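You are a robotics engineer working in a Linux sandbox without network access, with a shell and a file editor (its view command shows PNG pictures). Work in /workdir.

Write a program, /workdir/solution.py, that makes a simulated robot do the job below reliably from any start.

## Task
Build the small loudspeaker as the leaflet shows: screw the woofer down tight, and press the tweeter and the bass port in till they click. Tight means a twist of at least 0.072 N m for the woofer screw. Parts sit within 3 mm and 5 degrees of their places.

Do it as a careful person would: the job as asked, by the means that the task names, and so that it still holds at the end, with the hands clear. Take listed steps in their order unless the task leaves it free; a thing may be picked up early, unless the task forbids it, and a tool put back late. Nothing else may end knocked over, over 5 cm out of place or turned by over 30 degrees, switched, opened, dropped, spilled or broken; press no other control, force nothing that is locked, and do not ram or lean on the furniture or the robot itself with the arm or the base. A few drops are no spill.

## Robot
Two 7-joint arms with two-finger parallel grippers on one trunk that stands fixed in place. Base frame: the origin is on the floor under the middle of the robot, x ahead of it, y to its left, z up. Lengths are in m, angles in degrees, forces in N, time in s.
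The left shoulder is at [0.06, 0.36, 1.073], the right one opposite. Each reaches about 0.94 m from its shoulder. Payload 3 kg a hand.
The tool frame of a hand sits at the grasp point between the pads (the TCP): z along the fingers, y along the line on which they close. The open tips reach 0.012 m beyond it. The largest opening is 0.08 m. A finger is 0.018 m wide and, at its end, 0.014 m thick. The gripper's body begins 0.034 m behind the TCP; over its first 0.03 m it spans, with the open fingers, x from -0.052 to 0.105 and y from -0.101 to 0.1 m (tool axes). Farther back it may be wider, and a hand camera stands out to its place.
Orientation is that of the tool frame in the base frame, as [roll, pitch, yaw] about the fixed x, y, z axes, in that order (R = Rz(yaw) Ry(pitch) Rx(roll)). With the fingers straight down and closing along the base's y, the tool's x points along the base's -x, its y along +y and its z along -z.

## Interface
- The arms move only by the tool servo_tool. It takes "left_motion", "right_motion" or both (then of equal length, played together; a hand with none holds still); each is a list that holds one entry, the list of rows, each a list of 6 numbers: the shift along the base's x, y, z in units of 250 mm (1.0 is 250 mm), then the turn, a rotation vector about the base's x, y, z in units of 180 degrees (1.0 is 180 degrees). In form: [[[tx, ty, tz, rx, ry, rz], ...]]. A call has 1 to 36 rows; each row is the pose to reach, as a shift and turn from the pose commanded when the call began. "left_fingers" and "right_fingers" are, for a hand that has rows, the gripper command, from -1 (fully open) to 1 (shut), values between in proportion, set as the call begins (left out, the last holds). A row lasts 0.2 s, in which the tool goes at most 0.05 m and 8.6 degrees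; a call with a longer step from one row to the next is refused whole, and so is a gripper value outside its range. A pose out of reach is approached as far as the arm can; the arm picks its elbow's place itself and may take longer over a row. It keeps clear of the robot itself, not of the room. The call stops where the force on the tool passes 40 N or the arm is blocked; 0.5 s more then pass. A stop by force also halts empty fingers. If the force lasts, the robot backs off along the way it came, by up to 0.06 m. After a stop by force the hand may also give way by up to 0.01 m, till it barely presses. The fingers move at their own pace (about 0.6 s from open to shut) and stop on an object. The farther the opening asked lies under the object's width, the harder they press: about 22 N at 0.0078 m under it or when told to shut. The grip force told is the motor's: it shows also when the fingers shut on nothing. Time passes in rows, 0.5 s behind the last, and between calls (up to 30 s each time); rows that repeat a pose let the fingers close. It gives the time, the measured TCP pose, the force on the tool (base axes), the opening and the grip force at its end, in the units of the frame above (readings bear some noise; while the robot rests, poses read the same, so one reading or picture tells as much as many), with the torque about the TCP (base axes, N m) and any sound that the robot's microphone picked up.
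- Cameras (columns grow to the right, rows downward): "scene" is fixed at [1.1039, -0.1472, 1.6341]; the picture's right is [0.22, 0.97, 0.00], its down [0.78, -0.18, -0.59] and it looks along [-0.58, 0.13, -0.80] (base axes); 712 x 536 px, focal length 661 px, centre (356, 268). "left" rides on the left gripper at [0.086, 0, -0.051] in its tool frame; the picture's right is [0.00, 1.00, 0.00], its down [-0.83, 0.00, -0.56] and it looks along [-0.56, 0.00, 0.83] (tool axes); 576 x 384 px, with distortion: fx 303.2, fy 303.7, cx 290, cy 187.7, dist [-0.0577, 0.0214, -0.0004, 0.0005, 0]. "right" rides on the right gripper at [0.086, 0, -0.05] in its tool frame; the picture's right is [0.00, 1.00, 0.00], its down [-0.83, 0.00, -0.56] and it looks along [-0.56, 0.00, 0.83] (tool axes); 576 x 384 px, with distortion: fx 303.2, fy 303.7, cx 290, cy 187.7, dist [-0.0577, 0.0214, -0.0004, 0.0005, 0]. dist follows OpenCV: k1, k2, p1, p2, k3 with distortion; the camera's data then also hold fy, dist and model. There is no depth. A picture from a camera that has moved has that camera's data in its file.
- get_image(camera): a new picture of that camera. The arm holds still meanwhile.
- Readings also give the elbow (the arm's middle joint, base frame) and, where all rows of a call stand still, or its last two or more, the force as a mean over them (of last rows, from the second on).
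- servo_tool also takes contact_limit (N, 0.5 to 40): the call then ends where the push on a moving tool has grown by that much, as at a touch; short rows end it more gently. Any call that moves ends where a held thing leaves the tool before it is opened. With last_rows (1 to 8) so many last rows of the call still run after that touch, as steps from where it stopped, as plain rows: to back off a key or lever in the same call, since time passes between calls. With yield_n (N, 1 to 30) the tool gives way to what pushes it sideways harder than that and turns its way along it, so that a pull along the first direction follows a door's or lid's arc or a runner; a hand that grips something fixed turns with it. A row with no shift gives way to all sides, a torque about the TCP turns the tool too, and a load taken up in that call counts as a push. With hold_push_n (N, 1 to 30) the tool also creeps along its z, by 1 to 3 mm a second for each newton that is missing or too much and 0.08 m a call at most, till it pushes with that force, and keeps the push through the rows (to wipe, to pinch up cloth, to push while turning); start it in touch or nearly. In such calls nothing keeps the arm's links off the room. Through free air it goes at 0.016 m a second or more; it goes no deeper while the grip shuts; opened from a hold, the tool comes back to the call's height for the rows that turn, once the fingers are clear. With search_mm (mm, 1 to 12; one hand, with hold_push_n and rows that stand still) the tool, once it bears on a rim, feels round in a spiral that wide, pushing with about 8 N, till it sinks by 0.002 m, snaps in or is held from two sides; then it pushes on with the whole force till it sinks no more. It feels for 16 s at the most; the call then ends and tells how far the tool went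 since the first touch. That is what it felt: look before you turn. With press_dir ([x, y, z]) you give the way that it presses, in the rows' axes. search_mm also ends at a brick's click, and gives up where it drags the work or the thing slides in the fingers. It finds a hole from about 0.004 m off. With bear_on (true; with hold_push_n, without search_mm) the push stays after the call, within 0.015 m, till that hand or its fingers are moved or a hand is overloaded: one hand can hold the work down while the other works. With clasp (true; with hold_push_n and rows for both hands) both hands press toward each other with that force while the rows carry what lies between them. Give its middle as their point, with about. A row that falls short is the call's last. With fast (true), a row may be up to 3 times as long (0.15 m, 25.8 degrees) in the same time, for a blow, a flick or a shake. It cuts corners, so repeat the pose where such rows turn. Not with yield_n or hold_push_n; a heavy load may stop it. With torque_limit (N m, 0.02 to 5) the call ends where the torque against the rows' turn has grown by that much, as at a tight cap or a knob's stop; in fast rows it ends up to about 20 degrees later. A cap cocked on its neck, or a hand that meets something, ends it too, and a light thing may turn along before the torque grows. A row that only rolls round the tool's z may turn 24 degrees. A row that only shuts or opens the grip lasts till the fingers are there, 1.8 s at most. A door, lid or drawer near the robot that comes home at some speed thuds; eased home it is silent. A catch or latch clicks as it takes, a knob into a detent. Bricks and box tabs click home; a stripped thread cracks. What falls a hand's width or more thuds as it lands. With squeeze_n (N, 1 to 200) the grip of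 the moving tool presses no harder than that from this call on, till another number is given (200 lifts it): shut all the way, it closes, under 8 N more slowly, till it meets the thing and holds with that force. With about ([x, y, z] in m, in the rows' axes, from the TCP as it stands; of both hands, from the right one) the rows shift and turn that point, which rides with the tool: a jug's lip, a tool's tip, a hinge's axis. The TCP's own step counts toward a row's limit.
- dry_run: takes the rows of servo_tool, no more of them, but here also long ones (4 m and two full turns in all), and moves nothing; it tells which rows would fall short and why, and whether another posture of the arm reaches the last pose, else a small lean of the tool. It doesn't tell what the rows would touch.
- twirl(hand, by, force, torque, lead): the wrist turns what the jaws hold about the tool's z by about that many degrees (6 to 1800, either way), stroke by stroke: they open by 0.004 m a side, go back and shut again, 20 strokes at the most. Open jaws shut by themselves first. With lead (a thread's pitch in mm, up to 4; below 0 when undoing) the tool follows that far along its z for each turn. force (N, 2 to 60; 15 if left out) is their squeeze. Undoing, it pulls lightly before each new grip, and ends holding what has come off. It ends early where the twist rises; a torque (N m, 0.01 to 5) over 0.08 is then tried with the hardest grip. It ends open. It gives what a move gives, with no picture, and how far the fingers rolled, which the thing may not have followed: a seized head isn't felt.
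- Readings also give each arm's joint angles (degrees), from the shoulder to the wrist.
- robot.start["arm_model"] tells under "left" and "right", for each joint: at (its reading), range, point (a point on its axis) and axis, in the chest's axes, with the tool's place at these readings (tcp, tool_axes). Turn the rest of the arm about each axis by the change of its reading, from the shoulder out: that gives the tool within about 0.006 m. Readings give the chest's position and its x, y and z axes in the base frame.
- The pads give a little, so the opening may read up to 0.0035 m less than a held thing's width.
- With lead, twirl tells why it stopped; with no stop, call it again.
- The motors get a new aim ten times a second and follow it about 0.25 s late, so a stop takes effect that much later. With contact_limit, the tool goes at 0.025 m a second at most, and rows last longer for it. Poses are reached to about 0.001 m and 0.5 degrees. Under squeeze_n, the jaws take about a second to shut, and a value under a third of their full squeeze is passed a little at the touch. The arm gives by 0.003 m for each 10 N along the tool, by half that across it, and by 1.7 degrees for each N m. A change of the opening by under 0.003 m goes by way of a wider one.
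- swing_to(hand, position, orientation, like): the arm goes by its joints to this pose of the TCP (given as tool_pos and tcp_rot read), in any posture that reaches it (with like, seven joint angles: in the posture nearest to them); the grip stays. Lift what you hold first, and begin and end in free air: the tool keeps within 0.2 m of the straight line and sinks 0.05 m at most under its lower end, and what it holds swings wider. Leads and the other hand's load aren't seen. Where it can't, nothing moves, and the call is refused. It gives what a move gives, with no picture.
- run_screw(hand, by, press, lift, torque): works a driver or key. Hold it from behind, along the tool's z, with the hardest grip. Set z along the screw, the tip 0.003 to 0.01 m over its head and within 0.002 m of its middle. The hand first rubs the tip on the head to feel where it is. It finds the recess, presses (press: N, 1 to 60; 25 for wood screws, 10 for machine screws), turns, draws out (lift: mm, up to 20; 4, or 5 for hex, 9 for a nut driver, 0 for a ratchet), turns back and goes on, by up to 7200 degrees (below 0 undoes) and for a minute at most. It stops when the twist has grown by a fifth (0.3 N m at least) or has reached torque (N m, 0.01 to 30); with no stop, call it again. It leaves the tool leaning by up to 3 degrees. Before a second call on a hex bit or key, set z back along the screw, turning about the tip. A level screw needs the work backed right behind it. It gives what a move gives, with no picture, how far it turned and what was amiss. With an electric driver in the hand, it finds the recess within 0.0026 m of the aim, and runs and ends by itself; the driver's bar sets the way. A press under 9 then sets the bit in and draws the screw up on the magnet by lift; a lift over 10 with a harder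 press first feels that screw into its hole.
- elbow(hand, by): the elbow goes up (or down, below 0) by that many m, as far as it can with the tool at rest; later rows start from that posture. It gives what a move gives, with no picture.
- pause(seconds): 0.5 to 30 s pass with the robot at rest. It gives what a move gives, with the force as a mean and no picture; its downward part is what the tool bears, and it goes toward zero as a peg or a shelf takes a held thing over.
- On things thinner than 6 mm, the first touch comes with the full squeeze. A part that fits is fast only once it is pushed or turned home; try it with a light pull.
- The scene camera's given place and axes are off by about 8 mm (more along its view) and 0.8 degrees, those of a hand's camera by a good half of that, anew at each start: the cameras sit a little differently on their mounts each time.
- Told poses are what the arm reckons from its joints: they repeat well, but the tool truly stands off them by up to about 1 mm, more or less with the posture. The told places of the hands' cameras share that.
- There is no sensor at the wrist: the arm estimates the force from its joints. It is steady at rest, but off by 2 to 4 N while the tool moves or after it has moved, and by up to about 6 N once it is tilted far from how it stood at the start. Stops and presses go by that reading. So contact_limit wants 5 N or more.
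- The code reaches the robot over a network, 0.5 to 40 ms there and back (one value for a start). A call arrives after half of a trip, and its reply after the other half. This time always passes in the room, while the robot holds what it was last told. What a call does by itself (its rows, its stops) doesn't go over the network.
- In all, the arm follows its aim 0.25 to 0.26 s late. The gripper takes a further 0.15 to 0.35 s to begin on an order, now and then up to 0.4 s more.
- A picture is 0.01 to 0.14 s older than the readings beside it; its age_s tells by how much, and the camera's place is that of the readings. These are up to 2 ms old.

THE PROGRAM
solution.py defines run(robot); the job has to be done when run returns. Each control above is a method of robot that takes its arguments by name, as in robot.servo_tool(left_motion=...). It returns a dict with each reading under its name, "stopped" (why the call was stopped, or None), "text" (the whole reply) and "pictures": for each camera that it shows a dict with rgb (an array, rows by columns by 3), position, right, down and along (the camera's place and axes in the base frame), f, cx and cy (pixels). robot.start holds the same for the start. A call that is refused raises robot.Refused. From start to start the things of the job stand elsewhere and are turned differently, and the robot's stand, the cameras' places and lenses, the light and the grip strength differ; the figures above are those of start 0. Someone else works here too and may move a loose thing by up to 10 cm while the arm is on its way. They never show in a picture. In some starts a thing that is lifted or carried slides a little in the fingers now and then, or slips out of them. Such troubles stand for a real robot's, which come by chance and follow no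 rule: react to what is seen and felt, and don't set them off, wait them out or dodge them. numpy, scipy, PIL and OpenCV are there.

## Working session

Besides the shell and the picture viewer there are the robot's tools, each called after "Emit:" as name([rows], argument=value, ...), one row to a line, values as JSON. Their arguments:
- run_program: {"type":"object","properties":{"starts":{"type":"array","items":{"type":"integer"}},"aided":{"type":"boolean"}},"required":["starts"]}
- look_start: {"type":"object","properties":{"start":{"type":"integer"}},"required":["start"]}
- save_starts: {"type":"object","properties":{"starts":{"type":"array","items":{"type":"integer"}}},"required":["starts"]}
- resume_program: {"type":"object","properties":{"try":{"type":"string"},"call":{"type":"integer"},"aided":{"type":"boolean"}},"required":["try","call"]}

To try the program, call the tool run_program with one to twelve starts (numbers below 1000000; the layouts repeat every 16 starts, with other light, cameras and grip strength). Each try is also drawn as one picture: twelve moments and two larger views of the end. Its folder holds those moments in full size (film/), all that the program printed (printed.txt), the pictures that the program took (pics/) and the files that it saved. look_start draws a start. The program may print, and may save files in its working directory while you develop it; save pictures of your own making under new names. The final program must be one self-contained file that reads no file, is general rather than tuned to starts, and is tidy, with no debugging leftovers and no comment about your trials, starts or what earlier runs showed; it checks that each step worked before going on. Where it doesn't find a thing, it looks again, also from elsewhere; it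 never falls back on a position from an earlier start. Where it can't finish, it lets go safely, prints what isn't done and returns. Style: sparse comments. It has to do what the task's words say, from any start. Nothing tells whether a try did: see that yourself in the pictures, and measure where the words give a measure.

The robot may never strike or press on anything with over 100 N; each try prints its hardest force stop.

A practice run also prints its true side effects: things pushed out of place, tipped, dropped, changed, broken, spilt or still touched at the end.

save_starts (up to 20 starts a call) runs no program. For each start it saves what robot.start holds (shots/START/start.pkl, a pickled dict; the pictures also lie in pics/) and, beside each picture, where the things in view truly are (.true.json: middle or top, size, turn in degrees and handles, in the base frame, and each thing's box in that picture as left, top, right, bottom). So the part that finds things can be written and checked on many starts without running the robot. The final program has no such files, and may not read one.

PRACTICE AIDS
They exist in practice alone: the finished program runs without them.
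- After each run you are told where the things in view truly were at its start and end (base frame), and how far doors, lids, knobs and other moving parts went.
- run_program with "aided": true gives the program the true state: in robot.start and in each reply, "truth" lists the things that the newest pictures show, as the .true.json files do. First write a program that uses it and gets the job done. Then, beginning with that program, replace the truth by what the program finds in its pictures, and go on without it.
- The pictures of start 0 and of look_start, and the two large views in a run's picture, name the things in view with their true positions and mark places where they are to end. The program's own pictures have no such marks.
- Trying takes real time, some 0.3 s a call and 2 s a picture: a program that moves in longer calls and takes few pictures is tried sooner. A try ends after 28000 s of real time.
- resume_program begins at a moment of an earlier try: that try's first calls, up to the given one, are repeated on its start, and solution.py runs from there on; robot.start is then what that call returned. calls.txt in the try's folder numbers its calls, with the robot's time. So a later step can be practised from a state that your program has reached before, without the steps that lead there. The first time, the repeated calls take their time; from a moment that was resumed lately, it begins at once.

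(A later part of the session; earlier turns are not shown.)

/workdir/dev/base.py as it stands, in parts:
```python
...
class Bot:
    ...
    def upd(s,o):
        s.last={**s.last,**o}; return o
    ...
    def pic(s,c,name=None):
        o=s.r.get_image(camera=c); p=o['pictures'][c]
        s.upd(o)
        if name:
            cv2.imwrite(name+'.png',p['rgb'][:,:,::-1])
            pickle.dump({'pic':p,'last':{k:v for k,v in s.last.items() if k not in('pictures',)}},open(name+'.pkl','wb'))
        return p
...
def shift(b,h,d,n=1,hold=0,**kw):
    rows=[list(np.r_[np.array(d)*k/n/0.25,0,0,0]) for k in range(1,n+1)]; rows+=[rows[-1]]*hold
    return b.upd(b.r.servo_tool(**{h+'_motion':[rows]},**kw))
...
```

View /workdir/start0/pics/000_scene.png

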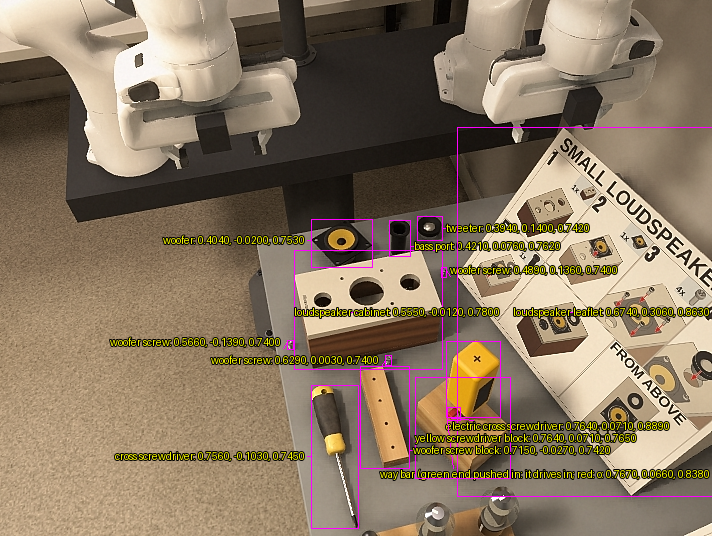

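```bash
cd /workdir; for r in 007_start0 008_start0 009_start0 013_start1 014_start1 015_start1 016_start1; do echo "=== $r"; tail -c 2600 runs/$r/printed.txt; done
```

```text
=== 007_start0
 -0.1392, 0.9458] rot [-179.8, -0.3, 119.9] F [0.1, -0.4, -0.6] T [0.07, 0.04, 0.07] w 0.0418 22.2 q [27.2, 38.1, 22.4, 84.7, -15.5, 60.6, -7.1]
   >> []
      screw [0.566, -0.139, 0.74] 154.0 0  
      shaft [0.565, -0.139, 0.801] None None [0.565, -0.139, 0.752] -0.0
1 t 39.4 pos [0.5665, -0.1391, 0.9449] rot [-179.8, -0.3, 119.9] F [0.1, -0.6, -1.0] T [0.04, 0.05, 0.04] w 0.0418 21.5 q [27.2, 38.2, 22.4, 84.7, -15.5, 60.5, -7.1]
   >> []
      screw [0.566, -0.139, 0.74] 154.0 0  
      shaft [0.565, -0.139, 0.8] None None [0.565, -0.139, 0.75] -0.0
2 t 40.7 pos [0.5664, -0.1392, 0.9437] rot [-179.8, -0.3, 119.9] F [0.2, -1.1, -1.6] T [0.11, 0.05, 0.04] w 0.0418 22.1 q [27.2, 38.3, 22.4, 84.8, -15.5, 60.4, -7.1]
   >> []
      screw [0.566, -0.139, 0.74] 154.0 0  
      shaft [0.565, -0.139, 0.799] None None [0.565, -0.139, 0.749] -0.0
3 t 42.1 pos [0.5662, -0.1391, 0.9426] rot [-179.8, -0.3, 119.9] F [0.1, -1.3, -1.1] T [0.11, -0.01, 0.03] w 0.0418 22.1 q [27.2, 38.3, 22.3, 84.8, -15.6, 60.3, -7.1]
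   >> []
      screw [0.566, -0.139, 0.74] 154.0 1  
      shaft [0.565, -0.139, 0.797] None None [0.565, -0.139, 0.748] 0.0
4 t 43.4 pos [0.5663, -0.1392, 0.9422] rot [-179.8, -0.2, 119.9] F [0.4, -1.7, -0.3] T [0.12, 0.03, 0.07] w 0.0418 21.8 q [27.2, 38.4, 22.3, 84.8, -15.6, 60.2, -7.1]
   >> []
      screw [0.566, -0.139, 0.74] 154.0 2  
      shaft [0.566, -0.139, 0.797] None None [0.565, -0.139, 0.748] 0.0
5 t 44.7 pos [0.5664, -0.1391, 0.9421] rot [-179.8, -0.2, 119.9] F [0.3, -1.8, 1.2] T [0.14, 0.02, 0.03] w 0.0418 21.7 q [27.2, 38.4, 22.3, 84.8, -15.6, 60.2, -7.1]
   >> []
      screw [0.566, -0.139, 0.74] 154.0 2  
      shaft [0.566, -0.139, 0.797] None None [0.565, -0.139, 0.748] 0.0
6 t 46.0 pos [0.5664, -0.1391, 0.9421] rot [-179.8, -0.2, 119.9] F [0.2, -2.0, 4.0] T [0.16, 0.1, 0.09] w 0.0418 22.2 q [27.2, 38.4, 22.3, 84.8, -15.6, 60.2, -7.1]
   >> []
      screw [0.566, -0.139, 0.74] 154.0 1  
      shaft [0.566, -0.139, 0.797] None None [0.565, -0.139, 0.748] 0.0
7 t 47.4 pos [0.5666, -0.1393, 0.942] rot [-179.8, -0.2, 119.9] F [0.3, -1.3, 5.6] T [0.08, 0.05, 0.09] w 0.0418 22.1 q [27.3, 38.4, 22.3, 84.8, -15.6, 60.1, -7.0]
   >> []
      screw [0.566, -0.139, 0.74] 62.0 1  
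      shaft [0.566, -0.139, 0.797] None None [0.566, -0.139, 0.748] -106.7
7 t 49.9 pos [0.5664, -0.1393, 0.9587] rot [-179.8, -0.3, 119.9] F [0.3, -0.2, -2.0] T [0.08, 0.04, -0.04] w 0.0418 22.1 q [27.1, 37.3, 22.6, 84.0, -15.1, 62.0, -7.4]
   >> []
      screw [0.565, -0.139, 0.74] -15.0 0  
      shaft [0.566, -0.139, 0.813] None None [0.566, -0.139, 0.764] -185.5
=== 008_start0
      screw [0.566, -0.139, 0.74] 154.0 0  
      shaft [0.567, -0.138, 0.802] None None [0.567, -0.138, 0.753] -0.0
0 t 40.3 pos [0.567, -0.1388, 0.9426] rot [179.7, 0.0, 154.1] F [0.5, -1.6, -1.8] T [0.17, 0.19, 0.19] w 0.0418 22.1 q [31.9, 37.3, 16.3, 85.1, -11.7, 59.4, 25.1]
   >> []
      screw [0.567, -0.138, 0.74] 154.0 6  
      shaft [0.567, -0.138, 0.797] None None [0.567, -0.138, 0.748] -0.0
1 t 41.6 pos [0.567, -0.1388, 0.9427] rot [179.7, 0.0, 154.1] F [0.5, -1.5, -1.9] T [0.16, 0.21, 0.19] w 0.0418 22.0 q [31.9, 37.3, 16.3, 85.1, -11.7, 59.4, 25.1]
   >> []
      screw [0.567, -0.138, 0.74] 154.0 5  
      shaft [0.567, -0.138, 0.797] None None [0.567, -0.138, 0.748] -0.0
2 t 43.0 pos [0.5668, -0.139, 0.9416] rot [179.7, 0.0, 154.1] F [0.7, -1.6, -1.4] T [0.18, 0.18, 0.13] w 0.0418 21.6 q [31.9, 37.4, 16.3, 85.1, -11.7, 59.3, 25.1]
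   >> []
      screw [0.567, -0.138, 0.74] 154.0 6  
      shaft [0.567, -0.138, 0.796] None None [0.567, -0.138, 0.747] -0.0
3 t 44.3 pos [0.5668, -0.139, 0.9413] rot [179.7, -0.1, 154.1] F [0.6, -1.8, 1.0] T [0.21, 0.23, 0.12] w 0.0418 22.4 q [31.9, 37.4, 16.3, 85.1, -11.7, 59.3, 25.1]
   >> []
      screw [0.567, -0.138, 0.74] 154.0 6  
      shaft [0.567, -0.138, 0.796] None None [0.567, -0.138, 0.747] 0.0
4 t 45.6 pos [0.5668, -0.1391, 0.9413] rot [179.8, 0.0, 154.1] F [0.6, -2.1, 4.1] T [0.23, 0.28, 0.11] w 0.0418 22.0 q [31.9, 37.4, 16.3, 85.1, -11.7, 59.3, 25.0]
   >> []
      screw [0.567, -0.138, 0.74] 154.0 4  
      shaft [0.567, -0.138, 0.796] None None [0.567, -0.138, 0.747] 0.0
4 t 48.1 pos [0.5661, -0.1387, 0.959] rot [179.7, 0.0, 154.1] F [0.1, -0.5, -2.8] T [0.01, -0.06, -0.06] w 0.0418 21.6 q [31.8, 36.1, 16.5, 84.6, -11.3, 61.1, 24.9]
   >> []
      screw [0.566, -0.14, 0.74] 154.0 3  
      shaft [0.566, -0.138, 0.814] None None [0.567, -0.137, 0.765] 0.0
=== 009_start0
      screw [0.566, -0.139, 0.74] 154.0 0  
      shaft [0.566, -0.138, 0.802] None None [0.566, -0.138, 0.753] -0.0
0 t 40.3 pos [0.5661, -0.1393, 0.9435] rot [179.7, 0.0, 154.4] F [0.5, -0.8, -2.0] T [0.1, 0.17, 0.25] w 0.0418 22.1 q [31.9, 37.2, 16.3, 85.1, -11.6, 59.5, 25.4]
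      screw [0.566, -0.139, 0.74] 154.0 0  
      shaft [0.566, -0.138, 0.798] None None [0.567, -0.138, 0.749] -0.0
1 t 41.6 pos [0.5661, -0.1395, 0.9422] rot [179.7, 0.0, 154.4] F [0.4, -0.9, -2.3] T [0.15, 0.18, 0.22] w 0.0418 22.4 q [32.0, 37.2, 16.2, 85.2, -11.7, 59.4, 25.4]
      screw [0.566, -0.139, 0.74] 154.0 3  
      shaft [0.566, -0.138, 0.797] None None [0.567, -0.138, 0.748] -0.0
2 t 43.0 pos [0.5661, -0.1395, 0.9415] rot [179.7, 0.0, 154.4] F [0.4, -1.3, -1.7] T [0.21, 0.14, 0.21] w 0.0418 21.9 q [32.0, 37.3, 16.2, 85.2, -11.7, 59.3, 25.4]
      screw [0.566, -0.139, 0.74] 154.0 3  
      shaft [0.567, -0.138, 0.796] None None [0.567, -0.138, 0.747] -0.0
3 t 44.3 pos [0.5661, -0.1396, 0.9414] rot [179.8, 0.0, 154.4] F [0.2, -1.8, 0.6] T [0.2, 0.15, 0.22] w 0.0418 21.9 q [31.9, 37.3, 16.2, 85.2, -11.6, 59.2, 25.4]
      screw [0.566, -0.139, 0.74] 154.0 2  
      shaft [0.567, -0.139, 0.796] None None [0.567, -0.138, 0.747] -0.0
4 t 45.6 pos [0.566, -0.1397, 0.9413] rot [179.8, 0.0, 154.4] F [0.1, -2.1, 3.6] T [0.21, 0.16, 0.18] w 0.0418 22.3 q [31.9, 37.3, 16.2, 85.2, -11.6, 59.2, 25.4]
      screw [0.566, -0.139, 0.74] 154.0 2  
      shaft [0.566, -0.139, 0.796] None None [0.567, -0.139, 0.747] -0.0
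4 t 49.7 pos [0.5662, -0.139, 0.9492] rot [179.7, 0.0, 154.4] F [0.1, -0.3, -2.1] T [0.13, -0.05, -0.01] w 0.0418 21.6 q [31.9, 36.7, 16.3, 85.0, -11.5, 60.0, 25.3]
   >> []
      screw [0.566, -0.139, 0.74] 154.0 0  
      shaft [0.566, -0.138, 0.804] None None [0.567, -0.138, 0.755] -0.0
   >> ['turned: 0.0', 'stopped: the bit has found no recess']
picked t 143.7 pos [0.565, -0.1365, 0.9435] rot [179.5, 0.3, 88.4] F [0.7, -1.7, -2.3] T [0.21, 0.41, -0.02] w 0.0418 22.1 q [23.6, 38.2, 26.6, 86.5, -19.0, 59.3, -36.7]
      screw [0.566, -0.138, 0.74] 1.0 14  
      shaft [0.566, -0.137, 0.798] None None [0.567, -0.138, 0.749] -448.2
=== 013_start1
      screw [0.587, -0.044, 0.847] -67.0 1  
 t 30.3 pos [0.5871, -0.043, 0.8637] rot [179.7, 0.2, -90.3] F [-1.1, 1.4, 1.9] T [-0.34, -0.21, -0.11] w 0.0078 34.2 q [6.7, 30.4, 25.3, 112.3, -18.5, 41.5, -46.7]
   >> ["stopped in row 8 (right hand): the force on the tool changed by as much as was asked; the commanded pose now lies on the row's line, as far along as the tool got"]
 t 32.5 pos [0.5863, -0.0426, 0.854] rot [-179.9, -0.1, -90.2] F [-2.8, 0.8, 1.2] T [-0.25, -0.29, 0.02] w 0.0078 34.1 q [7.5, 31.3, 24.5, 112.5, -19.7, 40.3, -45.8]
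      screw [0.586, -0.043, 0.837] -67.0 1  
      screw [0.586, -0.043, 0.832] -67.0 0  
      screw [0.586, -0.043, 0.832] -67.0 0  
      shaft [0.587, -0.043, 0.902] None None [0.587, -0.042, 0.853] -0.0
   >> ['stops so far: 1, the hardest at 40 N', 'stopped: the force on the tool passed its limit at 40 N (the readings are from after the stop); the commanded pose is now the measured one', 'turned: 0.0']
driven t 76.0 pos [0.5846, -0.0439, 1.0275] rot [-179.9, 0.4, 161.7] F [1.4, 0.4, -2.3] T [0.05, 0.17, 0.25] w 0.0418 34.5 q [24.2, 22.4, 15.6, 95.5, -6.7, 62.6, 23.4]
      screw [0.584, -0.044, 0.827] -164.0 0  
      shaft [0.585, -0.043, 0.885] None None [0.585, -0.043, 0.836] -2797.9
=== 014_start1
 changed by as much as was asked; the commanded pose now lies on the row's line, as far along as the tool got"]
      screw [0.586, -0.043, 0.832] -70.0 0  
      shaft [0.586, -0.043, 0.889] None None [0.586, -0.043, 0.84] -0.0
0 t 54.4 pos [0.5853, -0.044, 1.0326] rot [-180.0, 0.1, 160.0] F [-0.4, 0.6, 7.2] T [-0.05, 0.1, 0.22] w 0.0418 34.3 q [24.0, 22.5, 15.9, 94.5, -6.7, 63.8, 21.6]
   >> []
      screw [0.586, -0.043, 0.831] -14.0 0  
      shaft [0.586, -0.043, 0.888] None None [0.586, -0.043, 0.839] -304.8
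1 t 56.0 pos [0.5854, -0.0441, 1.0316] rot [179.9, 0.0, 160.0] F [-0.7, 0.4, 6.8] T [0.05, 0.22, 0.15] w 0.0418 33.9 q [24.0, 22.6, 15.8, 94.4, -6.8, 63.9, 21.7]
   >> []
      screw [0.586, -0.043, 0.83] -159.0 0  
      shaft [0.586, -0.043, 0.887] None None [0.586, -0.043, 0.838] -811.0
2 t 57.6 pos [0.5854, -0.0441, 1.0304] rot [-180.0, 0.1, 160.0] F [-0.1, 1.6, 6.9] T [-0.04, 0.25, 0.2] w 0.0418 34.4 q [24.0, 22.7, 15.8, 94.6, -6.8, 63.6, 21.7]
   >> []
      screw [0.586, -0.043, 0.829] 13.0 0  
      shaft [0.586, -0.043, 0.886] None None [0.586, -0.043, 0.837] -1360.5
3 t 59.2 pos [0.5855, -0.0441, 1.029] rot [-180.0, 0.0, 160.0] F [1.0, 2.4, 8.3] T [-0.06, 0.27, 0.3] w 0.0418 33.9 q [24.0, 22.8, 15.8, 94.6, -6.8, 63.5, 21.7]
   >> []
      screw [0.586, -0.043, 0.827] 131.0 0  
      shaft [0.586, -0.043, 0.884] None None [0.586, -0.043, 0.835] -1963.8
4 t 60.8 pos [0.5857, -0.0438, 1.0286] rot [180.0, 0.4, 160.0] F [1.0, 0.3, 8.8] T [-0.05, 0.41, 0.08] w 0.0418 34.8 q [24.0, 22.6, 15.8, 95.1, -6.9, 62.9, 21.8]
   >> []
      screw [0.586, -0.043, 0.827] -150.0 0  
      shaft [0.586, -0.043, 0.884] None None [0.586, -0.043, 0.835] -2370.0
5 t 62.4 pos [0.5861, -0.0435, 1.0273] rot [-179.9, 0.6, 160.5] F [-0.2, 0.0, 8.4] T [-0.21, -0.17, 0.33] w 0.0418 33.6 q [24.0, 22.5, 15.7, 95.4, -6.9, 62.5, 22.2]
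   >> []
      screw [0.586, -0.043, 0.827] -174.0 0  
      shaft [0.586, -0.043, 0.883] None None [0.586, -0.043, 0.834] -2500.1
6 t 63.5 pos [0.586, -0.0432, 1.0279] rot [180.0, 0.6, 160.6] F [-0.3, -0.8, 1.1] T [0.22, -0.01, 0.19] w 0.0418 33.7 q [24.0, 22.4, 15.7, 95.4, -6.9, 62.5, 22.3]
   >> ['stops so far: 1, the hardest at 40 N', 'stopped in row 3 (left hand): the force on the tool passed its limit at 40 N (the readings are from after the stop); the commanded pose is now the measured one']
      screw [0.586, -0.043, 0.827] -177.0 0  
      shaft [0.586, -0.043, 0.884] None None [0.586, -0.043, 0.835] -2564.7
      screw [0.586, -0.043, 0.827] -177.0 0  
      shaft [0.586, -0.043, 0.904] None None [0.586, -0.043, 0.855] -2564.7
=== 015_start1
0 t 57.2 [0.5859, -0.0443, 1.0299] [-180.0, -0.1, 160.0] F [-2.0, 1.9, 19.1] T [0.15, 0.5, 0.22] []
      screw [0.586, -0.043, 0.828] -145.0 0  
      shaft [0.586, -0.043, 0.885] None None [0.586, -0.043, 0.836] -1518.5
1 t 58.4 [0.5864, -0.0442, 1.0272] [-180.0, 0.4, 160.6] F [0.8, 1.4, 18.2] T [0.14, 0.32, 0.64] []
      screw [0.586, -0.043, 0.827] -135.0 0  
      shaft [0.586, -0.043, 0.883] None None [0.586, -0.043, 0.834] -2290.6
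2 t 59.7 [0.5867, -0.0451, 1.0271] [179.9, 0.8, 160.1] F [2.1, 0.9, -0.6] T [-0.23, -0.14, 0.21] ['stops so far: 1, the hardest at 40 N', 'stopped in row 3 (left hand): the force on the tool passed its limit a']
      screw [0.586, -0.043, 0.827] -158.0 0  
      shaft [0.586, -0.043, 0.884] None None [0.586, -0.043, 0.835] -2546.7
0 t 60.8 [0.5866, -0.0448, 1.0264] [179.9, 0.8, 160.0] F [2.3, 1.5, -1.0] T [-0.11, 0.32, 0.17] ['stops so far: 1, the hardest at 40 N']
1 t 61.8 [0.5866, -0.0448, 1.0263] [179.9, 0.8, 160.0] F [2.1, 1.6, -1.1] T [-0.12, 0.3, 0.16] ['stops so far: 1, the hardest at 40 N']
2 t 62.8 [0.5866, -0.0448, 1.0263] [179.9, 0.8, 160.0] F [2.1, 1.4, -1.6] T [-0.15, 0.27, 0.18] ['stops so far: 1, the hardest at 40 N']
3 t 63.9 [0.5867, -0.0447, 1.0263] [179.9, 0.8, 160.0] F [1.7, 1.4, -1.4] T [-0.11, 0.28, 0.18] ['stops so far: 1, the hardest at 40 N']
4 t 64.9 [0.5866, -0.0448, 1.0263] [179.9, 0.8, 160.0] F [1.6, 1.5, -1.3] T [-0.09, 0.26, 0.19] ['stops so far: 1, the hardest at 40 N']
      screw [0.586, -0.043, 0.827] -158.0 0  
      shaft [0.586, -0.043, 0.883] None None [0.586, -0.043, 0.834] -2563.3
 t 66.3 [0.5866, -0.0449, 1.0461] [-180.0, 0.8, 160.1] F [0.7, 0.7, -4.3] T [-0.05, 0.11, 0.01] ['stops so far: 1, the hardest at 40 N']
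      screw [0.586, -0.043, 0.827] -158.0 0  
      shaft [0.586, -0.044, 0.903] None None [0.586, -0.043, 0.854] -2563.3
=== 016_start1
 t 50.8 [0.5856, -0.0439, 1.0401] [179.8, 0.1, 160.0] F [0.7, 1.0, -0.5] T [0.08, 0.09, 0.27] []
Traceback (most recent call last):
  File "solution.py", line 60, in run
    o=b.upd(robot.run_screw(hand=h,by=3600,press=10)); brief(b,h,'driven'); b.pic('right','d_pick_s'); near(b.last,H)
            ~~~~~~~~~~~~~~~^^^^^^^^^^^^^^^^^^^^^^^^^
Refused: null is not a number from 0 to 20
```

```bash
cd /workdir; for r in 017_start1 018_start1 019_start0 020_start2; do echo "=== $r"; tail -c 3000 runs/$r/printed.txt; done; cat dev/e4.py; cat dev/e6.py
```

```text
=== 017_start1
 t 50.8 [0.5856, -0.0439, 1.0401] [179.8, 0.1, 160.0] F [0.7, 1.0, -0.5] T [0.08, 0.09, 0.27] []
driven t 76.3 [0.5851, -0.0438, 1.0276] [179.8, 0.2, 160.7] F [1.4, 0.7, -2.6] T [0.02, 0.25, 0.16] ['stops so far: 1, the hardest at 40 N', 'stopped: the force on the tool passed its limit at 40 N (the readings are from after the stop); the commanded pose is now the meas', 'turned: 0.0']
      screw [0.586, -0.043, 0.827] -160.0 0  
      shaft [0.586, -0.043, 0.885] None None [0.586, -0.043, 0.836] -2826.1
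 t 77.7 [0.5851, -0.0439, 1.0472] [179.8, 0.1, 160.7] F [1.0, 0.6, -3.5] T [0.12, 0.12, 0.15] ['stops so far: 1, the hardest at 40 N']
      screw [0.586, -0.043, 0.827] -160.0 0  
      shaft [0.586, -0.043, 0.905] None None [0.586, -0.043, 0.856] -2826.1
=== 018_start1
 t 47.1 pos [0.7222, 0.1273, 0.9419] rot [-179.5, 0.1, 80.9] F [1.6, 0.8, 1.1] T [-0.03, 0.01, 0.07] w 0.0418 34.1 q [8.3, 35.4, 13.8, 87.8, -9.1, 58.4, -74.7]
      screw [0.586, -0.043, 0.832] -67.0 0  
      shaft [0.586, -0.043, 0.898] None None [0.587, -0.042, 0.849] -0.0
driven t 78.3 [0.5848, -0.0429, 1.0391] [179.8, 0.9, 120.0] F [1.7, 0.6, -4.5] T [-0.05, 0.23, 0.25] ['stops so far: 1, the hardest at 40 N', 'stopped: the force on the tool passed its limit at 40 N (the readings are from after the stop); the commanded pose is now the meas', 'turned: 0.0']
      screw [0.586, -0.043, 0.827] -169.0 0  
      shaft [0.586, -0.043, 0.883] None None [0.586, -0.043, 0.834] -2455.0
=== 019_start0
 t 5.0 pos [0.4798, -0.0909, 1.1426] rot [179.7, 56.0, -90.5] F [2.6, -0.2, -1.0] T [0.14, -0.18, 0.55] w 0.08 0.0 q [39.9, -19.6, -19.0, 138.6, 60.5, 53.9, -104.4]
=== 020_start2
 t 9.3 pos [0.6587, 0.1462, 0.9317] rot [179.8, -0.4, 172.9] F [-0.2, 0.1, -0.1] T [0.02, -0.05, 0.01] w 0.042 26.9 q [34.9, 55.6, 9.8, 53.7, -8.1, 71.4, 50.2]
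      screw [0.602, -0.134, 0.74] -101.0 0  
      shaft [0.602, -0.134, 0.806] None None [0.602, -0.134, 0.756] -0.0
      screw [0.602, -0.134, 0.74] -101.0 0  
      shaft [0.602, -0.134, 0.804] None None [0.602, -0.134, 0.754] -0.0
picked t 112.0 [0.6021, -0.1314, 0.9447] [-179.8, -0.1, -125.3] F [-0.3, 0.9, -3.8] T [-0.1, -0.11, 0.01] ['turned: 0.0', 'stopped: the bit has found no recess']
      screw [0.602, -0.132, 0.74] -12.0 13  
      shaft [0.602, -0.131, 0.798] None None [0.603, -0.131, 0.749] -1416.5
      screw [0.618, -0.139, 0.733] -75.0 81  
      shaft [0.602, -0.131, 0.818] None None [0.603, -0.131, 0.769] -1416.5
def run(robot):
    b=Bot(robot); h='right'
    b.move(h,[0.42,0.03,0.90],tool(0))
    b.move(h,[0.42,0.03,0.782],tool(0),step=0.02); b.move(h,[0.42,0.03,0.782],tool(0))
    b.grip(h,0,6)
    b.move(h,[0.42,0.03,0.90],step=0.02)
    b.move(h,[0.555,-0.012,0.90],tool(-5))
    o=b.move(h,[0.555,-0.012,0.84],tool(-5),step=0.005,contact_limit=6); b.show(h,'down')
    o=b.grip(h,0.08,5)
    b.move(h,[0.555,-0.012,0.93])
    S=np.array([0.719,-0.137])
    b.move(h,[*S,0.90],tool(90),right_fingers=0.4); b.move(h,[*S,0.80],tool(90)); b.pic(h,'s_over'); tr(b.last)
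    b.move(h,[*S,0.7575],tool(90),step=0.01);b.move(h,[*S,0.7575],tool(90)); b.pic(h,'s_at')
    b.grip(h,0,6); b.show(h,'grip'); b.pic(h,'s_grip'); near(b.last,S)
    H=np.array([0.697,-0.027])
    b.move(h,[*S,0.81],tool(90),step=0.02); b.pic(h,'s_up'); near(b.last,S)
    b.move(h,[*H,0.81],tool(90)); b.move(h,[*H,0.785],tool(90)); b.move(h,[*H,0.785],tool(90)); b.pic(h,'s_hole'); near(b.last,H); b.show(h)
    b.move(h,[*H,0.769],tool(90),step=0.002,contact_limit=5); b.show(h); b.pic(h,'s_in'); near(b.last,H)
    b.grip(h,0.02,6); b.move(h,[*H,0.81],tool(90)); b.pic(h,'s_left'); near(b.last,H)
    b.move(h,[0.65,-0.3,0.95],tool(90)); b.move('right',*look_at([*H,0.78],0.4,90,-30)); 
    h='left'; D=np.array([0.722,0.127])
    b.move(h,[*D,1.03],tool(-9)); b.move(h,[*D,0.93],tool(-9),step=0.02); b.grip(h,0,6); b.move(h,[*D,1.06],step=0.02)
    b.move(h,[*H,1.06],tool(-20)); b.move(h,[*H,0.975],tool(-20)); b.move(h,[*H,0.975],tool(-20)); b.pic(h,'d_over'); b.pic('right','d_over_s'); near(b.last,H)
def run(robot):
    b=Bot(robot); h='right'; D=np.array([0.659,0.146])
    b.move('left',[0.42,0.30,1.15])
    b.move(h,[0.6,0.05,1.02],tool(0))
    b.move(h,[*D,0.99],tool(-7)); b.move(h,[*D,0.932],tool(-7),step=0.02); b.move(h,[*D,0.932],tool(-7)); b.grip(h,0,8); b.show(h)
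    b.move(h,[*D,1.01],step=0.02); b.move(h,[0.66,0.08,1.04]); b.move(h,[0.64,-0.134,1.05])
    S=np.array([0.602,-0.134])
    b.move(h,[*S,0.952],tool(-11),step=0.02); b.move(h,[*S,0.952],tool(-11)); b.pic('scene'); near(b.last,S); b.pic(h,'over')
    sh=[t for t in b.last['truth'] if t['name'].endswith('shaft')][0]['pivot']
    p=b.pose(h)[0]+np.r_[S-sh[:2],0.754-sh[2]]; b.move(h,p); b.pic('scene'); near(b.last,S)
    o=b.upd(robot.run_screw(hand=h,by=0.0+720,press=7,lift=15,torque=0.1)); brief(b,h,'picked'); b.pic('scene'); near(b.last,S)
    shift(b,h,[0,0,0.02],4); b.pic('scene'); near(b.last,S)
```

```bash
cd /workdir; grep -n "run_screw" dev/e*.py | cut -c1-260; grep -h run_screw runs/*/calls.txt | cut -c1-250; cat dev/e4e.py; cat dev/e4d.py; tail -8 runs/015_start1/calls.txt | cut -c1-300
```

```text
dev/e3.py:8:    o=b.upd(robot.run_screw(hand=h,by=360,press=5,lift=20)); said(o); b.show(h,'picked'); b.pic(h,'d_pick'); b.pic('right','d_pick_s'); near(b.last,S)
dev/e4c.py:5:    o=b.upd(robot.run_screw(hand=h,by=360,press=5,lift=20)); said(o); b.show(h,'picked'); b.pic(h,'d_pick'); b.pic('right','d_pick_s'); near(b.last,H)
dev/e4d.py:12:    o=b.upd(robot.run_screw(hand=h,by=3600,press=15,lift=4,torque=0.1)); said(o); b.show(h,'driven'); b.pic(h,'d_pick'); b.pic('right','d_pick_s'); near(b.last,H)
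dev/e4f.py:5:    o=b.upd(robot.run_screw(hand=h,by=7200,press=12,lift=0,torque=0.15)); brief(b,h,'driven'); b.pic('right','d_pick_s'); near(b.last,H)
dev/e4g.py:7:    o=b.upd(robot.run_screw(hand=h,by=3600,press=20,lift=4,torque=0.2)); brief(b,h,'driven'); b.pic('right','d_pick_s'); near(b.last,H)
dev/e6.py:11:    o=b.upd(robot.run_screw(hand=h,by=0.0+720,press=7,lift=15,torque=0.1)); brief(b,h,'picked'); b.pic('scene'); near(b.last,S)
28 130.1 s run_screw
44 143.7 s run_screw
42 144.3 s run_screw
41 76.0 s run_screw
42 76.3 s run_screw
42 78.3 s run_screw
16 112.0 s run_screw
def run(robot):
    b=Bot(robot); h='left'
    H=np.array([0.586,-0.043])
    b.move(h,[0.5856,-0.0438,1.040],tool(-20)); b.show(h); b.pic('right'); near(b.last,H)
    o=shift(b,h,[0,0,-0.012],8,contact_limit=5); b.show(h); said(o); b.pic('right'); near(b.last,H)
    for k in range(7):
        o=shift(b,h,[0,0,0],5,hold_push_n=12); b.show(h,k); said(o); b.pic('right',f'dr{k}'); near(b.last,H)
    shift(b,h,[0,0,0.02],4); b.pic('right','up'); near(b.last,H)
def run(robot):
    b=Bot(robot); h='right'
    H=np.array([0.5862,-0.0425])
    b.move(h,[0.719,-0.137,0.90],tool(90)); b.move(h,[*H,0.89],tool(90)); b.move(h,[*H,0.864],tool(90)); b.move(h,[*H,0.864],tool(90)); b.pic(h,'s_hole'); near(b.last,H); b.show(h)
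    b.move(h,[*H,0.846],tool(90),step=0.002,contact_limit=5); b.show(h); b.pic(h,'s_in'); near(b.last,H)
    b.grip(h,0.02,6); b.move(h,[*H,0.89],tool(90)); b.pic(h,'s_left'); near(b.last,H)
    b.move(h,[0.6,-0.3,0.95],tool(90)); b.move('right',*look_at([*H,0.85],0.36,90,-40)); 
    h='left'; D=np.array([0.722,0.127])
    b.move(h,[*D,1.03],tool(-9)); b.move(h,[*D,0.93],tool(-9),step=0.02); b.grip(h,0,6); b.move(h,[*D,1.09],step=0.02)
    H=np.array([0.586,-0.0435])
    b.move(h,[*H,1.09],tool(-20)); b.move(h,[*H,1.046],tool(-20)); b.move(h,[*H,1.046],tool(-20)); b.pic(h,'d_over'); b.pic('right','d_over_s'); near(b.last,H)
    o=b.upd(robot.run_screw(hand=h,by=3600,press=15,lift=4,torque=0.1)); said(o); b.show(h,'driven'); b.pic(h,'d_pick'); b.pic('right','d_pick_s'); near(b.last,H)
55 60.8 s pause
56 61.8 s pause
57 62.8 s pause
58 63.9 s pause
59 64.9 s pause
60 64.9 s get_image
61 66.3 s servo_tool
62 66.3 s get_image
```

```bash
cd /workdir; ls runs/003_start0 runs/004_start0 runs/013_start1 runs/014_start1; cat runs/004_start0/calls.txt | cut -c1-200; cat dev/e2.py | head -40
```

```text
runs/003_start0:
cab.pkl
cab.png
calls.txt
driver.pkl
driver.png
film
film.png
leaf.pkl
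leaf.png
leaf2.pkl
leaf2.png
pics
printed.txt
scene.pkl
scene.png
screw.pkl
screw.png
solution.py
tw.pkl
tw.png
woofer.pkl
woofer.png
woofer_side.pkl
woofer_side.png

runs/004_start0:
calls.txt
d_held.pkl
d_held.png
d_over.pkl
d_over.png
d_over_s.pkl
d_over_s.png
film
film.png
pics
printed.txt
solution.py
w_down.pkl
w_down.png
w_held.pkl
w_held.png
w_in.pkl
w_in.png
w_over.pkl
w_over.png

runs/013_start1:
calls.txt
d_over.pkl
d_over.png
d_over_s.pkl
d_over_s.png
d_pick.pkl
d_pick.png
d_pick_s.pkl
d_pick_s.png
film
film.png
pics
printed.txt
s_hole.pkl
s_hole.png
s_in.pkl
s_in.png
s_left.pkl
s_left.png
solution.py

runs/014_start1:
calls.txt
dr0.pkl
dr0.png
dr1.pkl
dr1.png
dr2.pkl
dr2.png
dr3.pkl
dr3.png
dr4.pkl
dr4.png
dr5.pkl
dr5.png
dr6.pkl
dr6.png
film
film.png
pics
printed.txt
solution.py
up.pkl
up.png
1 1.7 s servo_tool
2 3.4 s servo_tool
3 5.5 s servo_tool
4 7.2 s servo_tool
5 7.2 s get_image
6 8.6 s servo_tool
7 8.6 s get_image
8 11.7 s servo_tool
9 11.7 s get_image
10 13.7 s servo_tool
11 14.6 s servo_tool
12 15.7 s servo_tool
13 15.7 s get_image
14 16.8 s servo_tool
15 18.9 s servo_tool
16 19.9 s servo_tool
17 22.4 s servo_tool
18 23.3 s servo_tool
19 23.4 s get_image
20 25.6 s servo_tool
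21 27.3 s servo_tool
22 28.0 s servo_tool
23 28.1 s get_image
24 28.1 s get_image
def tr(o,names=('woofer','screw','electric','cabinet')):
    for t in o.get('truth',[]):
        if any(n in t['name'] for n in names) and 'block' not in t['name']: print('    ',t['name'],t['centre'],t.get('yaw'),t.get('tilt'),t.get('pivot',''))
def said(o): print('   >>',[l for l in o['text'].split('\n') if not l.startswith(('left','right_','chest','t:','right joints'))])
def run(robot):
    b=Bot(robot); h='right'
    b.move(h,[0.404,-0.02,0.90],tool(0))
    b.move(h,[0.404,-0.02,0.782],tool(0),step=0.02); b.show(h,'at woofer')
    o=b.grip(h,0,6); b.show(h,'grip'); said(o)
    b.move(h,[0.404,-0.02,0.90],step=0.02); b.show(h,'lift'); b.pic(h,'w_held'); tr(b.last)
    b.move(h,[0.555,-0.012,0.90],tool(-24)); b.pic(h,'w_over'); tr(b.last)
    o=b.move(h,[0.555,-0.012,0.84],tool(-24),step=0.005,contact_limit=6); b.show(h,'down'); said(o)
    b.pic(h,'w_down'); tr(b.last)
    o=b.grip(h,0.08,5); said(o)
    b.move(h,[0.555,-0.012,0.93]); b.move(h,[0.555,-0.012,0.93],tool(0)); b.pic(h,'w_in'); tr(b.last)
    b.move(h,[0.555,-0.012,1.02])
    b.move(h,[0.764,0.071,1.02],tool(26)); 
    o=b.move(h,[0.764,0.071,0.93],tool(26),step=0.02); b.show(h,'at driver'); said(o)
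    o=b.grip(h,0,6); b.show(h,'grip'); said(o)
    o=b.move(h,[0.764,0.071,1.06],step=0.02); b.show(h,'lift'); said(o); b.pic(h,'d_held'); tr(b.last)
    b.move(h,[0.566,-0.139,1.06],tool(0))
    b.move(h,[0.566,-0.139,0.952],tool(0),step=0.02);b.move(h,[0.566,-0.139,0.952],tool(0)); b.show(h,'over screw'); b.pic(h,'d_over'); b.pic('scene','d_over_s'); tr(b.last)
```

```bash
cd /workdir; cat > dev/e7.py <<'EOF'
def st(b,h,tag):
    l=b.last; T={t['name'][-5:]:t for t in l.get('truth',[]) if abs(t.get('centre',[9])[0]-0.586)<0.01 and abs(t['centre'][1]+0.043)<0.01}
    sc=T.get('screw',{}); sh=T.get('shaft',{})
    print(tag,l['t'],l[h+'_tool_pos'],l[h+'_tcp_rot'],'F',l[h+'_wrist_force'],'Tz',l[h+'_ft_torque'][2],sc.get('centre',[0,0,0])[2],sc.get('yaw'),sh.get('now'),l['stopped'] or '', [x for x in l['text'].split('\n') if 'ound' in x or 'hear' in x])
def run(robot):
    b=Bot(robot); h='left'
    st(b,h,'s')
    for k in range(2): shift(b,h,[0,0,0],4,hold_push_n=12); st(b,h,k)
    for k in range(4): b.upd(robot.pause(seconds=0.5)); st(b,h,'p')
    for k in range(16):
        shift(b,h,[0,0,-0.0002],1); st(b,h,k)
        if b.last['stopped']: break
    b.pic('right'); st(b,h,'e')
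EOF
cat dev/base.py dev/dbg.py dev/e7.py > solution.py
```

```text
(no output)
```

Emit:
resume_program(try="014_start1", call=48, aided=true)

```text
start 1: the program ran to its end; ended at 71 s after 17 calls; force stops 1, the hardest at 40 N; side effects: nearfield tool power is still touched; picture: runs/021_start1/film.png
truly, at the start (base frame, m): loudspeaker cabinet middle [0.555, -0.012, 0.78], turned 0.0 degrees; woofer middle [0.42, 0.03, 0.753], turned -175.0 degrees; woofer screw middle [0.341, -0.01, 0.74], turned -177.0 degrees; woofer screw middle [0.631, 0.127, 0.74], turned -6.0 degrees; woofer screw middle [0.843, -0.062, 0.74], turned 62.0 degrees; woofer screw middle [0.719, -0.137, 0.74], turned -67.0 degrees; tweeter middle [0.52, 0.165, 0.742], turned -166.0 degrees; bass port middle [0.384, -0.053, 0.762], turned -177.0 degrees; loudspeaker leaflet middle [0.633, 0.342, 0.863], turned 4.0 degrees; electric cross screwdriver middle [0.722, 0.127, 0.889], turned -9.0 degrees; way bar (green end pushed in: it drives in; red: o middle [0.721, 0.123, 0.838], slid to 0.005 (shut -0.005, open 0.005); electric cross screwdriver shaft middle [0.722, 0.128, 0.785], turned to -0.0 degrees (shut 0.0, open 360.0); yellow screwdriver block middle [0.722, 0.128, 0.765], turned -9.0 degrees; cross screwdriver middle [0.74, -0.1, 0.745], turned 0.0 degrees; woofer screw block middle [0.715, -0.027, 0.742], turned 0.0 degrees; driver valve middle [0.899, -0.092, 0.786], turned -115.0 degrees
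truly, at the end (base frame, m): loudspeaker cabinet middle [0.555, -0.012, 0.78], turned 0.0 degrees; woofer middle [0.555, -0.012, 0.819], turned 180.0 degrees; woofer screw middle [0.341, -0.01, 0.74], turned -177.0 degrees; woofer screw middle [0.631, 0.127, 0.74], turned -6.0 degrees; woofer screw middle [0.843, -0.062, 0.74], turned 62.0 degrees; woofer screw middle [0.586, -0.043, 0.827], turned 116.0 degrees; tweeter middle [0.52, 0.165, 0.742], turned -166.0 degrees; bass port middle [0.384, -0.053, 0.762], turned -177.0 degrees; electric cross screwdriver middle [0.586, -0.043, 0.988], turned -18.0 degrees; way bar (green end pushed in: it drives in; red: o middle [0.584, -0.048, 0.937], slid to 0.005 (shut -0.005, open 0.005); electric cross screwdriver shaft middle [0.586, -0.043, 0.884], turned to -3166.6 degrees (shut 0.0, open 360.0); woofer screw block middle [0.715, -0.027, 0.742], turned 0.0 degrees; cross screwdriver middle [0.74, -0.1, 0.745], turned 0.0 degrees; yellow screwdriver block middle [0.722, 0.128, 0.765], turned -9.0 degrees; power valve middle [0.899, -0.012, 0.804], turned -130.0 degrees; power valve middle [0.899, 0.068, 0.804], turned -75.0 degrees
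truly, parts that move: way bar (green end pushed in: it drives in; red: o slides from -5 (shut) to 5 (open) mm: 5 at the start, 5 to 5 on the way, 5 at the end; electric cross screwdriver shaft turns from 0 (shut) to 360 (open) degrees: -0 at the start, -3166.6 to -0 on the way, -3166.6 at the end
s 56.1 [0.5856, -0.0442, 1.0314] [179.9, 0.0, 160.0] F [-0.8, 0.4, 7.0] Tz 0.14 0.83 -159.0 -811.0  []
0 57.4 [0.5854, -0.0441, 1.0304] [-180.0, 0.1, 160.0] F [-0.3, 1.4, 7.4] Tz 0.18 0.829 87.0 -1285.9  []
1 58.8 [0.5855, -0.044, 1.0295] [-180.0, 0.1, 160.0] F [1.2, 1.7, 7.1] Tz 0.11 0.828 -52.0 -1787.1  []
p 59.8 [0.5854, -0.044, 1.0284] [-180.0, 0.1, 160.0] F [1.7, 2.1, 6.9] Tz 0.19 0.827 -25.0 -2120.2  []
p 60.8 [0.5856, -0.0439, 1.0275] [-180.0, 0.1, 160.5] F [1.4, 0.7, 6.3] Tz 0.56 0.827 -129.0 -2284.1  []
p 61.9 [0.5858, -0.044, 1.0275] [-180.0, 0.1, 160.5] F [-5.9, 5.3, 31.8] Tz 0.6 0.827 -164.0 -2321.6  []
p 62.9 [0.5859, -0.0441, 1.0274] [-180.0, 0.2, 160.2] F [0.5, -0.9, 6.3] Tz 0.49 0.827 -175.0 -2417.5  []
0 63.6 [0.586, -0.044, 1.0273] [-180.0, 0.2, 160.3] F [1.0, -0.7, 6.7] Tz 0.17 0.827 165.0 -2431.2  []
1 64.4 [0.586, -0.0439, 1.0274] [-180.0, 0.2, 160.6] F [1.7, -0.2, 2.5] Tz 0.68 0.827 148.0 -2449.8  []
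2 65.1 [0.5859, -0.044, 1.0273] [180.0, 0.2, 160.1] F [1.9, 1.1, 6.6] Tz 0.3 0.827 139.0 -2457.2  []
3 65.9 [0.5861, -0.044, 1.0273] [-179.9, 0.2, 160.9] F [0.3, 0.7, 8.9] Tz 0.27 0.827 125.0 -2472.3  []
4 66.6 [0.5861, -0.0444, 1.0268] [180.0, 0.2, 160.1] F [2.1, 0.2, 7.3] Tz 0.44 0.827 123.0 -2569.0  []
5 67.3 [0.5863, -0.044, 1.0271] [180.0, 0.2, 160.7] F [1.6, 1.3, 3.1] Tz 0.09 0.827 121.0 -2676.6  []
6 68.1 [0.586, -0.0439, 1.0269] [179.9, 0.1, 160.0] F [1.9, 0.8, 11.2] Tz 0.18 0.827 121.0 -2788.2  []
7 68.8 [0.5863, -0.0438, 1.0258] [179.8, 0.1, 160.0] F [2.1, 0.5, 8.2] Tz 0.41 0.827 119.0 -2931.4  []
8 69.6 [0.5863, -0.0435, 1.026] [179.9, 0.0, 160.0] F [-1.1, 1.0, 12.6] Tz 0.26 0.827 117.0 -3055.0  []
9 70.5 [0.5858, -0.0433, 1.0257] [179.8, 0.0, 160.6] F [1.0, -0.4, 0.8] Tz 0.21 0.827 116.0 -3166.6 stopped in row 1 (left hand): the force on the tool passed its limit at 40 N (the readings are from after the stop); the commanded pose is now the measured one []
e 70.5 [0.5858, -0.0433, 1.0257] [179.8, 0.0, 160.6] F [1.0, -0.4, 0.8] Tz 0.21 0.827 116.0 -3166.6  []
```

```bash
cd /workdir; cat > dev/e8.py <<'EOF'
def st(b,h,tag):
    l=b.last; T={t['name'][-5:]:t for t in l.get('truth',[]) if abs(t.get('centre',[9])[0]-0.586)<0.01 and abs(t['centre'][1]+0.043)<0.01}
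    sc=T.get('screw',{}); sh=T.get('shaft',{})
    print(tag,l['t'],l[h+'_tool_pos'],l[h+'_tcp_rot'],'F',l[h+'_wrist_force'],'Tz',l[h+'_ft_torque'][2],sc.get('centre',[0,0,0])[2],sc.get('yaw'),sh.get('now'),(l['stopped'] or '')[:50], [x[:60] for x in l['text'].split('\n') if not x.startswith(('left_','left joints','right_','chest','t:','right joints'))])
def turn(b,h,a,n=1,hold=0,**kw):
    rows=[[0,0,0,0,0,a*k/n/180] for k in range(1,n+1)]; rows+=[rows[-1]]*hold
    return b.upd(b.r.servo_tool(**{h+'_motion':[rows]},**kw))
def run(robot):
    b=Bot(robot); h='left'
    for k in range(2): shift(b,h,[0,0,0],4,hold_push_n=12); st(b,h,k)
    b.upd(robot.pause(seconds=0.5)); st(b,h,'p')
    shift(b,h,[0,0,0.0006],1); st(b,h,'up')
    b.upd(robot.pause(seconds=0.5)); st(b,h,'p')
    for k in range(12):
        turn(b,h,-12,1,2); st(b,h,k)
        if b.last['stopped']: break
EOF
cat dev/base.py dev/dbg.py dev/e8.py > solution.py
```

```text
(no output)
```

Emit:
resume_program(try="014_start1", call=48, aided=true)

```text
start 1: the program ran to its end; ended at 75 s after 17 calls; force stops 0; side effects: nearfield tool power is still touched; picture: runs/022_start1/film.png
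truly, at the start (base frame, m): loudspeaker cabinet middle [0.555, -0.012, 0.78], turned 0.0 degrees; woofer middle [0.42, 0.03, 0.753], turned -175.0 degrees; woofer screw middle [0.341, -0.01, 0.74], turned -177.0 degrees; woofer screw middle [0.631, 0.127, 0.74], turned -6.0 degrees; woofer screw middle [0.843, -0.062, 0.74], turned 62.0 degrees; woofer screw middle [0.719, -0.137, 0.74], turned -67.0 degrees; tweeter middle [0.52, 0.165, 0.742], turned -166.0 degrees; bass port middle [0.384, -0.053, 0.762], turned -177.0 degrees; loudspeaker leaflet middle [0.633, 0.342, 0.863], turned 4.0 degrees; electric cross screwdriver middle [0.722, 0.127, 0.889], turned -9.0 degrees; way bar (green end pushed in: it drives in; red: o middle [0.721, 0.123, 0.838], slid to 0.005 (shut -0.005, open 0.005); electric cross screwdriver shaft middle [0.722, 0.128, 0.785], turned to -0.0 degrees (shut 0.0, open 360.0); yellow screwdriver block middle [0.722, 0.128, 0.765], turned -9.0 degrees; cross screwdriver middle [0.74, -0.1, 0.745], turned 0.0 degrees; woofer screw block middle [0.715, -0.027, 0.742], turned 0.0 degrees; driver valve middle [0.899, -0.092, 0.786], turned -115.0 degrees
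truly, at the end (base frame, m): loudspeaker cabinet middle [0.556, -0.011, 0.78], turned -2.0 degrees; woofer middle [0.556, -0.011, 0.819], turned 178.0 degrees; woofer screw middle [0.341, -0.01, 0.74], turned -177.0 degrees; woofer screw middle [0.631, 0.127, 0.74], turned -6.0 degrees; woofer screw middle [0.843, -0.062, 0.74], turned 62.0 degrees; woofer screw middle [0.586, -0.044, 0.827], turned 103.0 degrees; tweeter middle [0.52, 0.165, 0.742], turned -166.0 degrees; bass port middle [0.384, -0.053, 0.762], turned -177.0 degrees; electric cross screwdriver middle [0.586, -0.043, 0.987], turned -163.0 degrees; way bar (green end pushed in: it drives in; red: o middle [0.584, -0.039, 0.936], slid to 0.005 (shut -0.005, open 0.005); electric cross screwdriver shaft middle [0.586, -0.044, 0.883], turned to -2619.9 degrees (shut 0.0, open 360.0); woofer screw block middle [0.715, -0.027, 0.742], turned 0.0 degrees; cross screwdriver middle [0.74, -0.1, 0.745], turned 0.0 degrees; yellow screwdriver block middle [0.722, 0.128, 0.765], turned -9.0 degrees; power valve middle [0.899, -0.012, 0.804], turned -130.0 degrees; driver valve middle [0.899, -0.092, 0.786], turned -115.0 degrees
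truly, parts that move: way bar (green end pushed in: it drives in; red: o slides from -5 (shut) to 5 (open) mm: 5 at the start, 5 to 5 on the way, 5 at the end; electric cross screwdriver shaft turns from 0 (shut) to 360 (open) degrees: -0 at the start, -2619.9 to -0 on the way, -2619.9 at the end
0 57.4 [0.5854, -0.0441, 1.0304] [-180.0, 0.1, 160.0] F [-0.3, 1.4, 7.4] Tz 0.18 0.829 87.0 -1285.9  []
1 58.8 [0.5855, -0.044, 1.0295] [-180.0, 0.1, 160.0] F [1.2, 1.7, 7.1] Tz 0.11 0.828 -52.0 -1787.1  []
p 59.8 [0.5854, -0.044, 1.0284] [-180.0, 0.1, 160.0] F [1.7, 2.1, 6.9] Tz 0.19 0.827 -25.0 -2120.2  []
up 60.5 [0.5857, -0.0441, 1.0275] [-180.0, 0.1, 160.1] F [1.6, 1.2, 4.6] Tz 0.35 0.827 -87.0 -2234.4  []
p 61.6 [0.5857, -0.0441, 1.0275] [-180.0, 0.1, 160.3] F [1.4, 1.2, 4.3] Tz 0.39 0.827 -109.0 -2261.4  []
0 62.7 [0.5857, -0.0436, 1.0275] [-179.9, 0.1, 148.7] F [0.0, 0.4, 3.7] Tz 0.33 0.827 -114.0 -2254.1  []
1 63.9 [0.5859, -0.0438, 1.0275] [-179.9, 0.1, 136.5] F [-0.4, -0.2, 5.5] Tz 0.37 0.827 -117.0 -2245.8  []
2 65.0 [0.5862, -0.0433, 1.0277] [-179.8, 0.1, 124.5] F [0.5, -0.1, 4.9] Tz 0.42 0.827 -151.0 -2261.5  []
3 66.1 [0.5854, -0.0435, 1.0277] [-180.0, 0.1, 112.1] F [-0.2, 0.4, 4.7] Tz 0.11 0.827 -173.0 -2271.3  []
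4 67.3 [0.5853, -0.0438, 1.0277] [179.9, 0.0, 100.5] F [-0.5, 0.3, 5.0] Tz 0.19 0.827 168.0 -2278.8  []
5 68.4 [0.5853, -0.0438, 1.0277] [179.9, 0.0, 88.5] F [1.4, -1.1, 3.7] Tz 0.48 0.827 151.0 -2283.1  []
6 69.6 [0.5855, -0.0438, 1.0277] [179.9, 0.0, 76.5] F [-0.8, 0.2, 3.8] Tz 0.23 0.827 137.0 -2286.1  []
7 70.7 [0.5853, -0.0442, 1.0278] [180.0, -0.1, 64.4] F [0.1, 0.3, 5.4] Tz 0.39 0.827 127.0 -2283.6  []
8 71.9 [0.5863, -0.0438, 1.0278] [179.8, -0.3, 52.0] F [1.5, -1.0, 4.9] Tz 0.32 0.827 124.0 -2397.9  []
9 73.0 [0.5855, -0.0433, 1.0269] [179.6, -0.2, 40.0] F [3.0, -1.3, 5.3] Tz 0.06 0.827 123.0 -2535.1  []
10 74.1 [0.5857, -0.0436, 1.0266] [179.7, -0.1, 28.0] F [0.9, 0.7, 6.2] Tz 0.07 0.827 115.0 -2619.9  []
11 75.3 [0.5854, -0.0438, 1.0266] [179.6, -0.2, 16.3] F [2.3, -0.4, 4.6] Tz 0.39 0.827 103.0 -2619.9  []
```

```bash
cd /workdir; cat dev/view.py; python dev/view.py pics/m.png 2 runs/003_start0/tw.png runs/003_start0/woofer_side.png runs/003_start0/cab.png runs/003_start0/leaf.png
```

```text
import sys,cv2,numpy as np
# view.py out cols spec... ; spec = file[:x0,y0,x1,y1[:scale]] (coordinates of the raw picture; hand pictures are shown turned upright)
out,cols=sys.argv[1],int(sys.argv[2]); ims=[]
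for s in sys.argv[3:]:
    a=s.split(':'); im=cv2.imread(a[0]); hand=im.shape[1]==576
    if len(a)>1 and a[1]:
        x0,y0,x1,y1=map(int,a[1].split(',')); im=im[y0:y1,x0:x1]
    if hand: im=im[::-1,::-1]
    k=float(a[2]) if len(a)>2 else 1
    ims.append(cv2.resize(im,None,fx=k,fy=k,interpolation=cv2.INTER_CUBIC))
H=max(i.shape[0] for i in ims); W=max(i.shape[1] for i in ims)
M=np.zeros((H*((len(ims)+cols-1)//cols),W*cols,3),np.uint8)
for k,i in enumerate(ims): M[k//cols*H:k//cols*H+i.shape[0],k%cols*W:k%cols*W+i.shape[1]]=i
cv2.imwrite(out,M)
```

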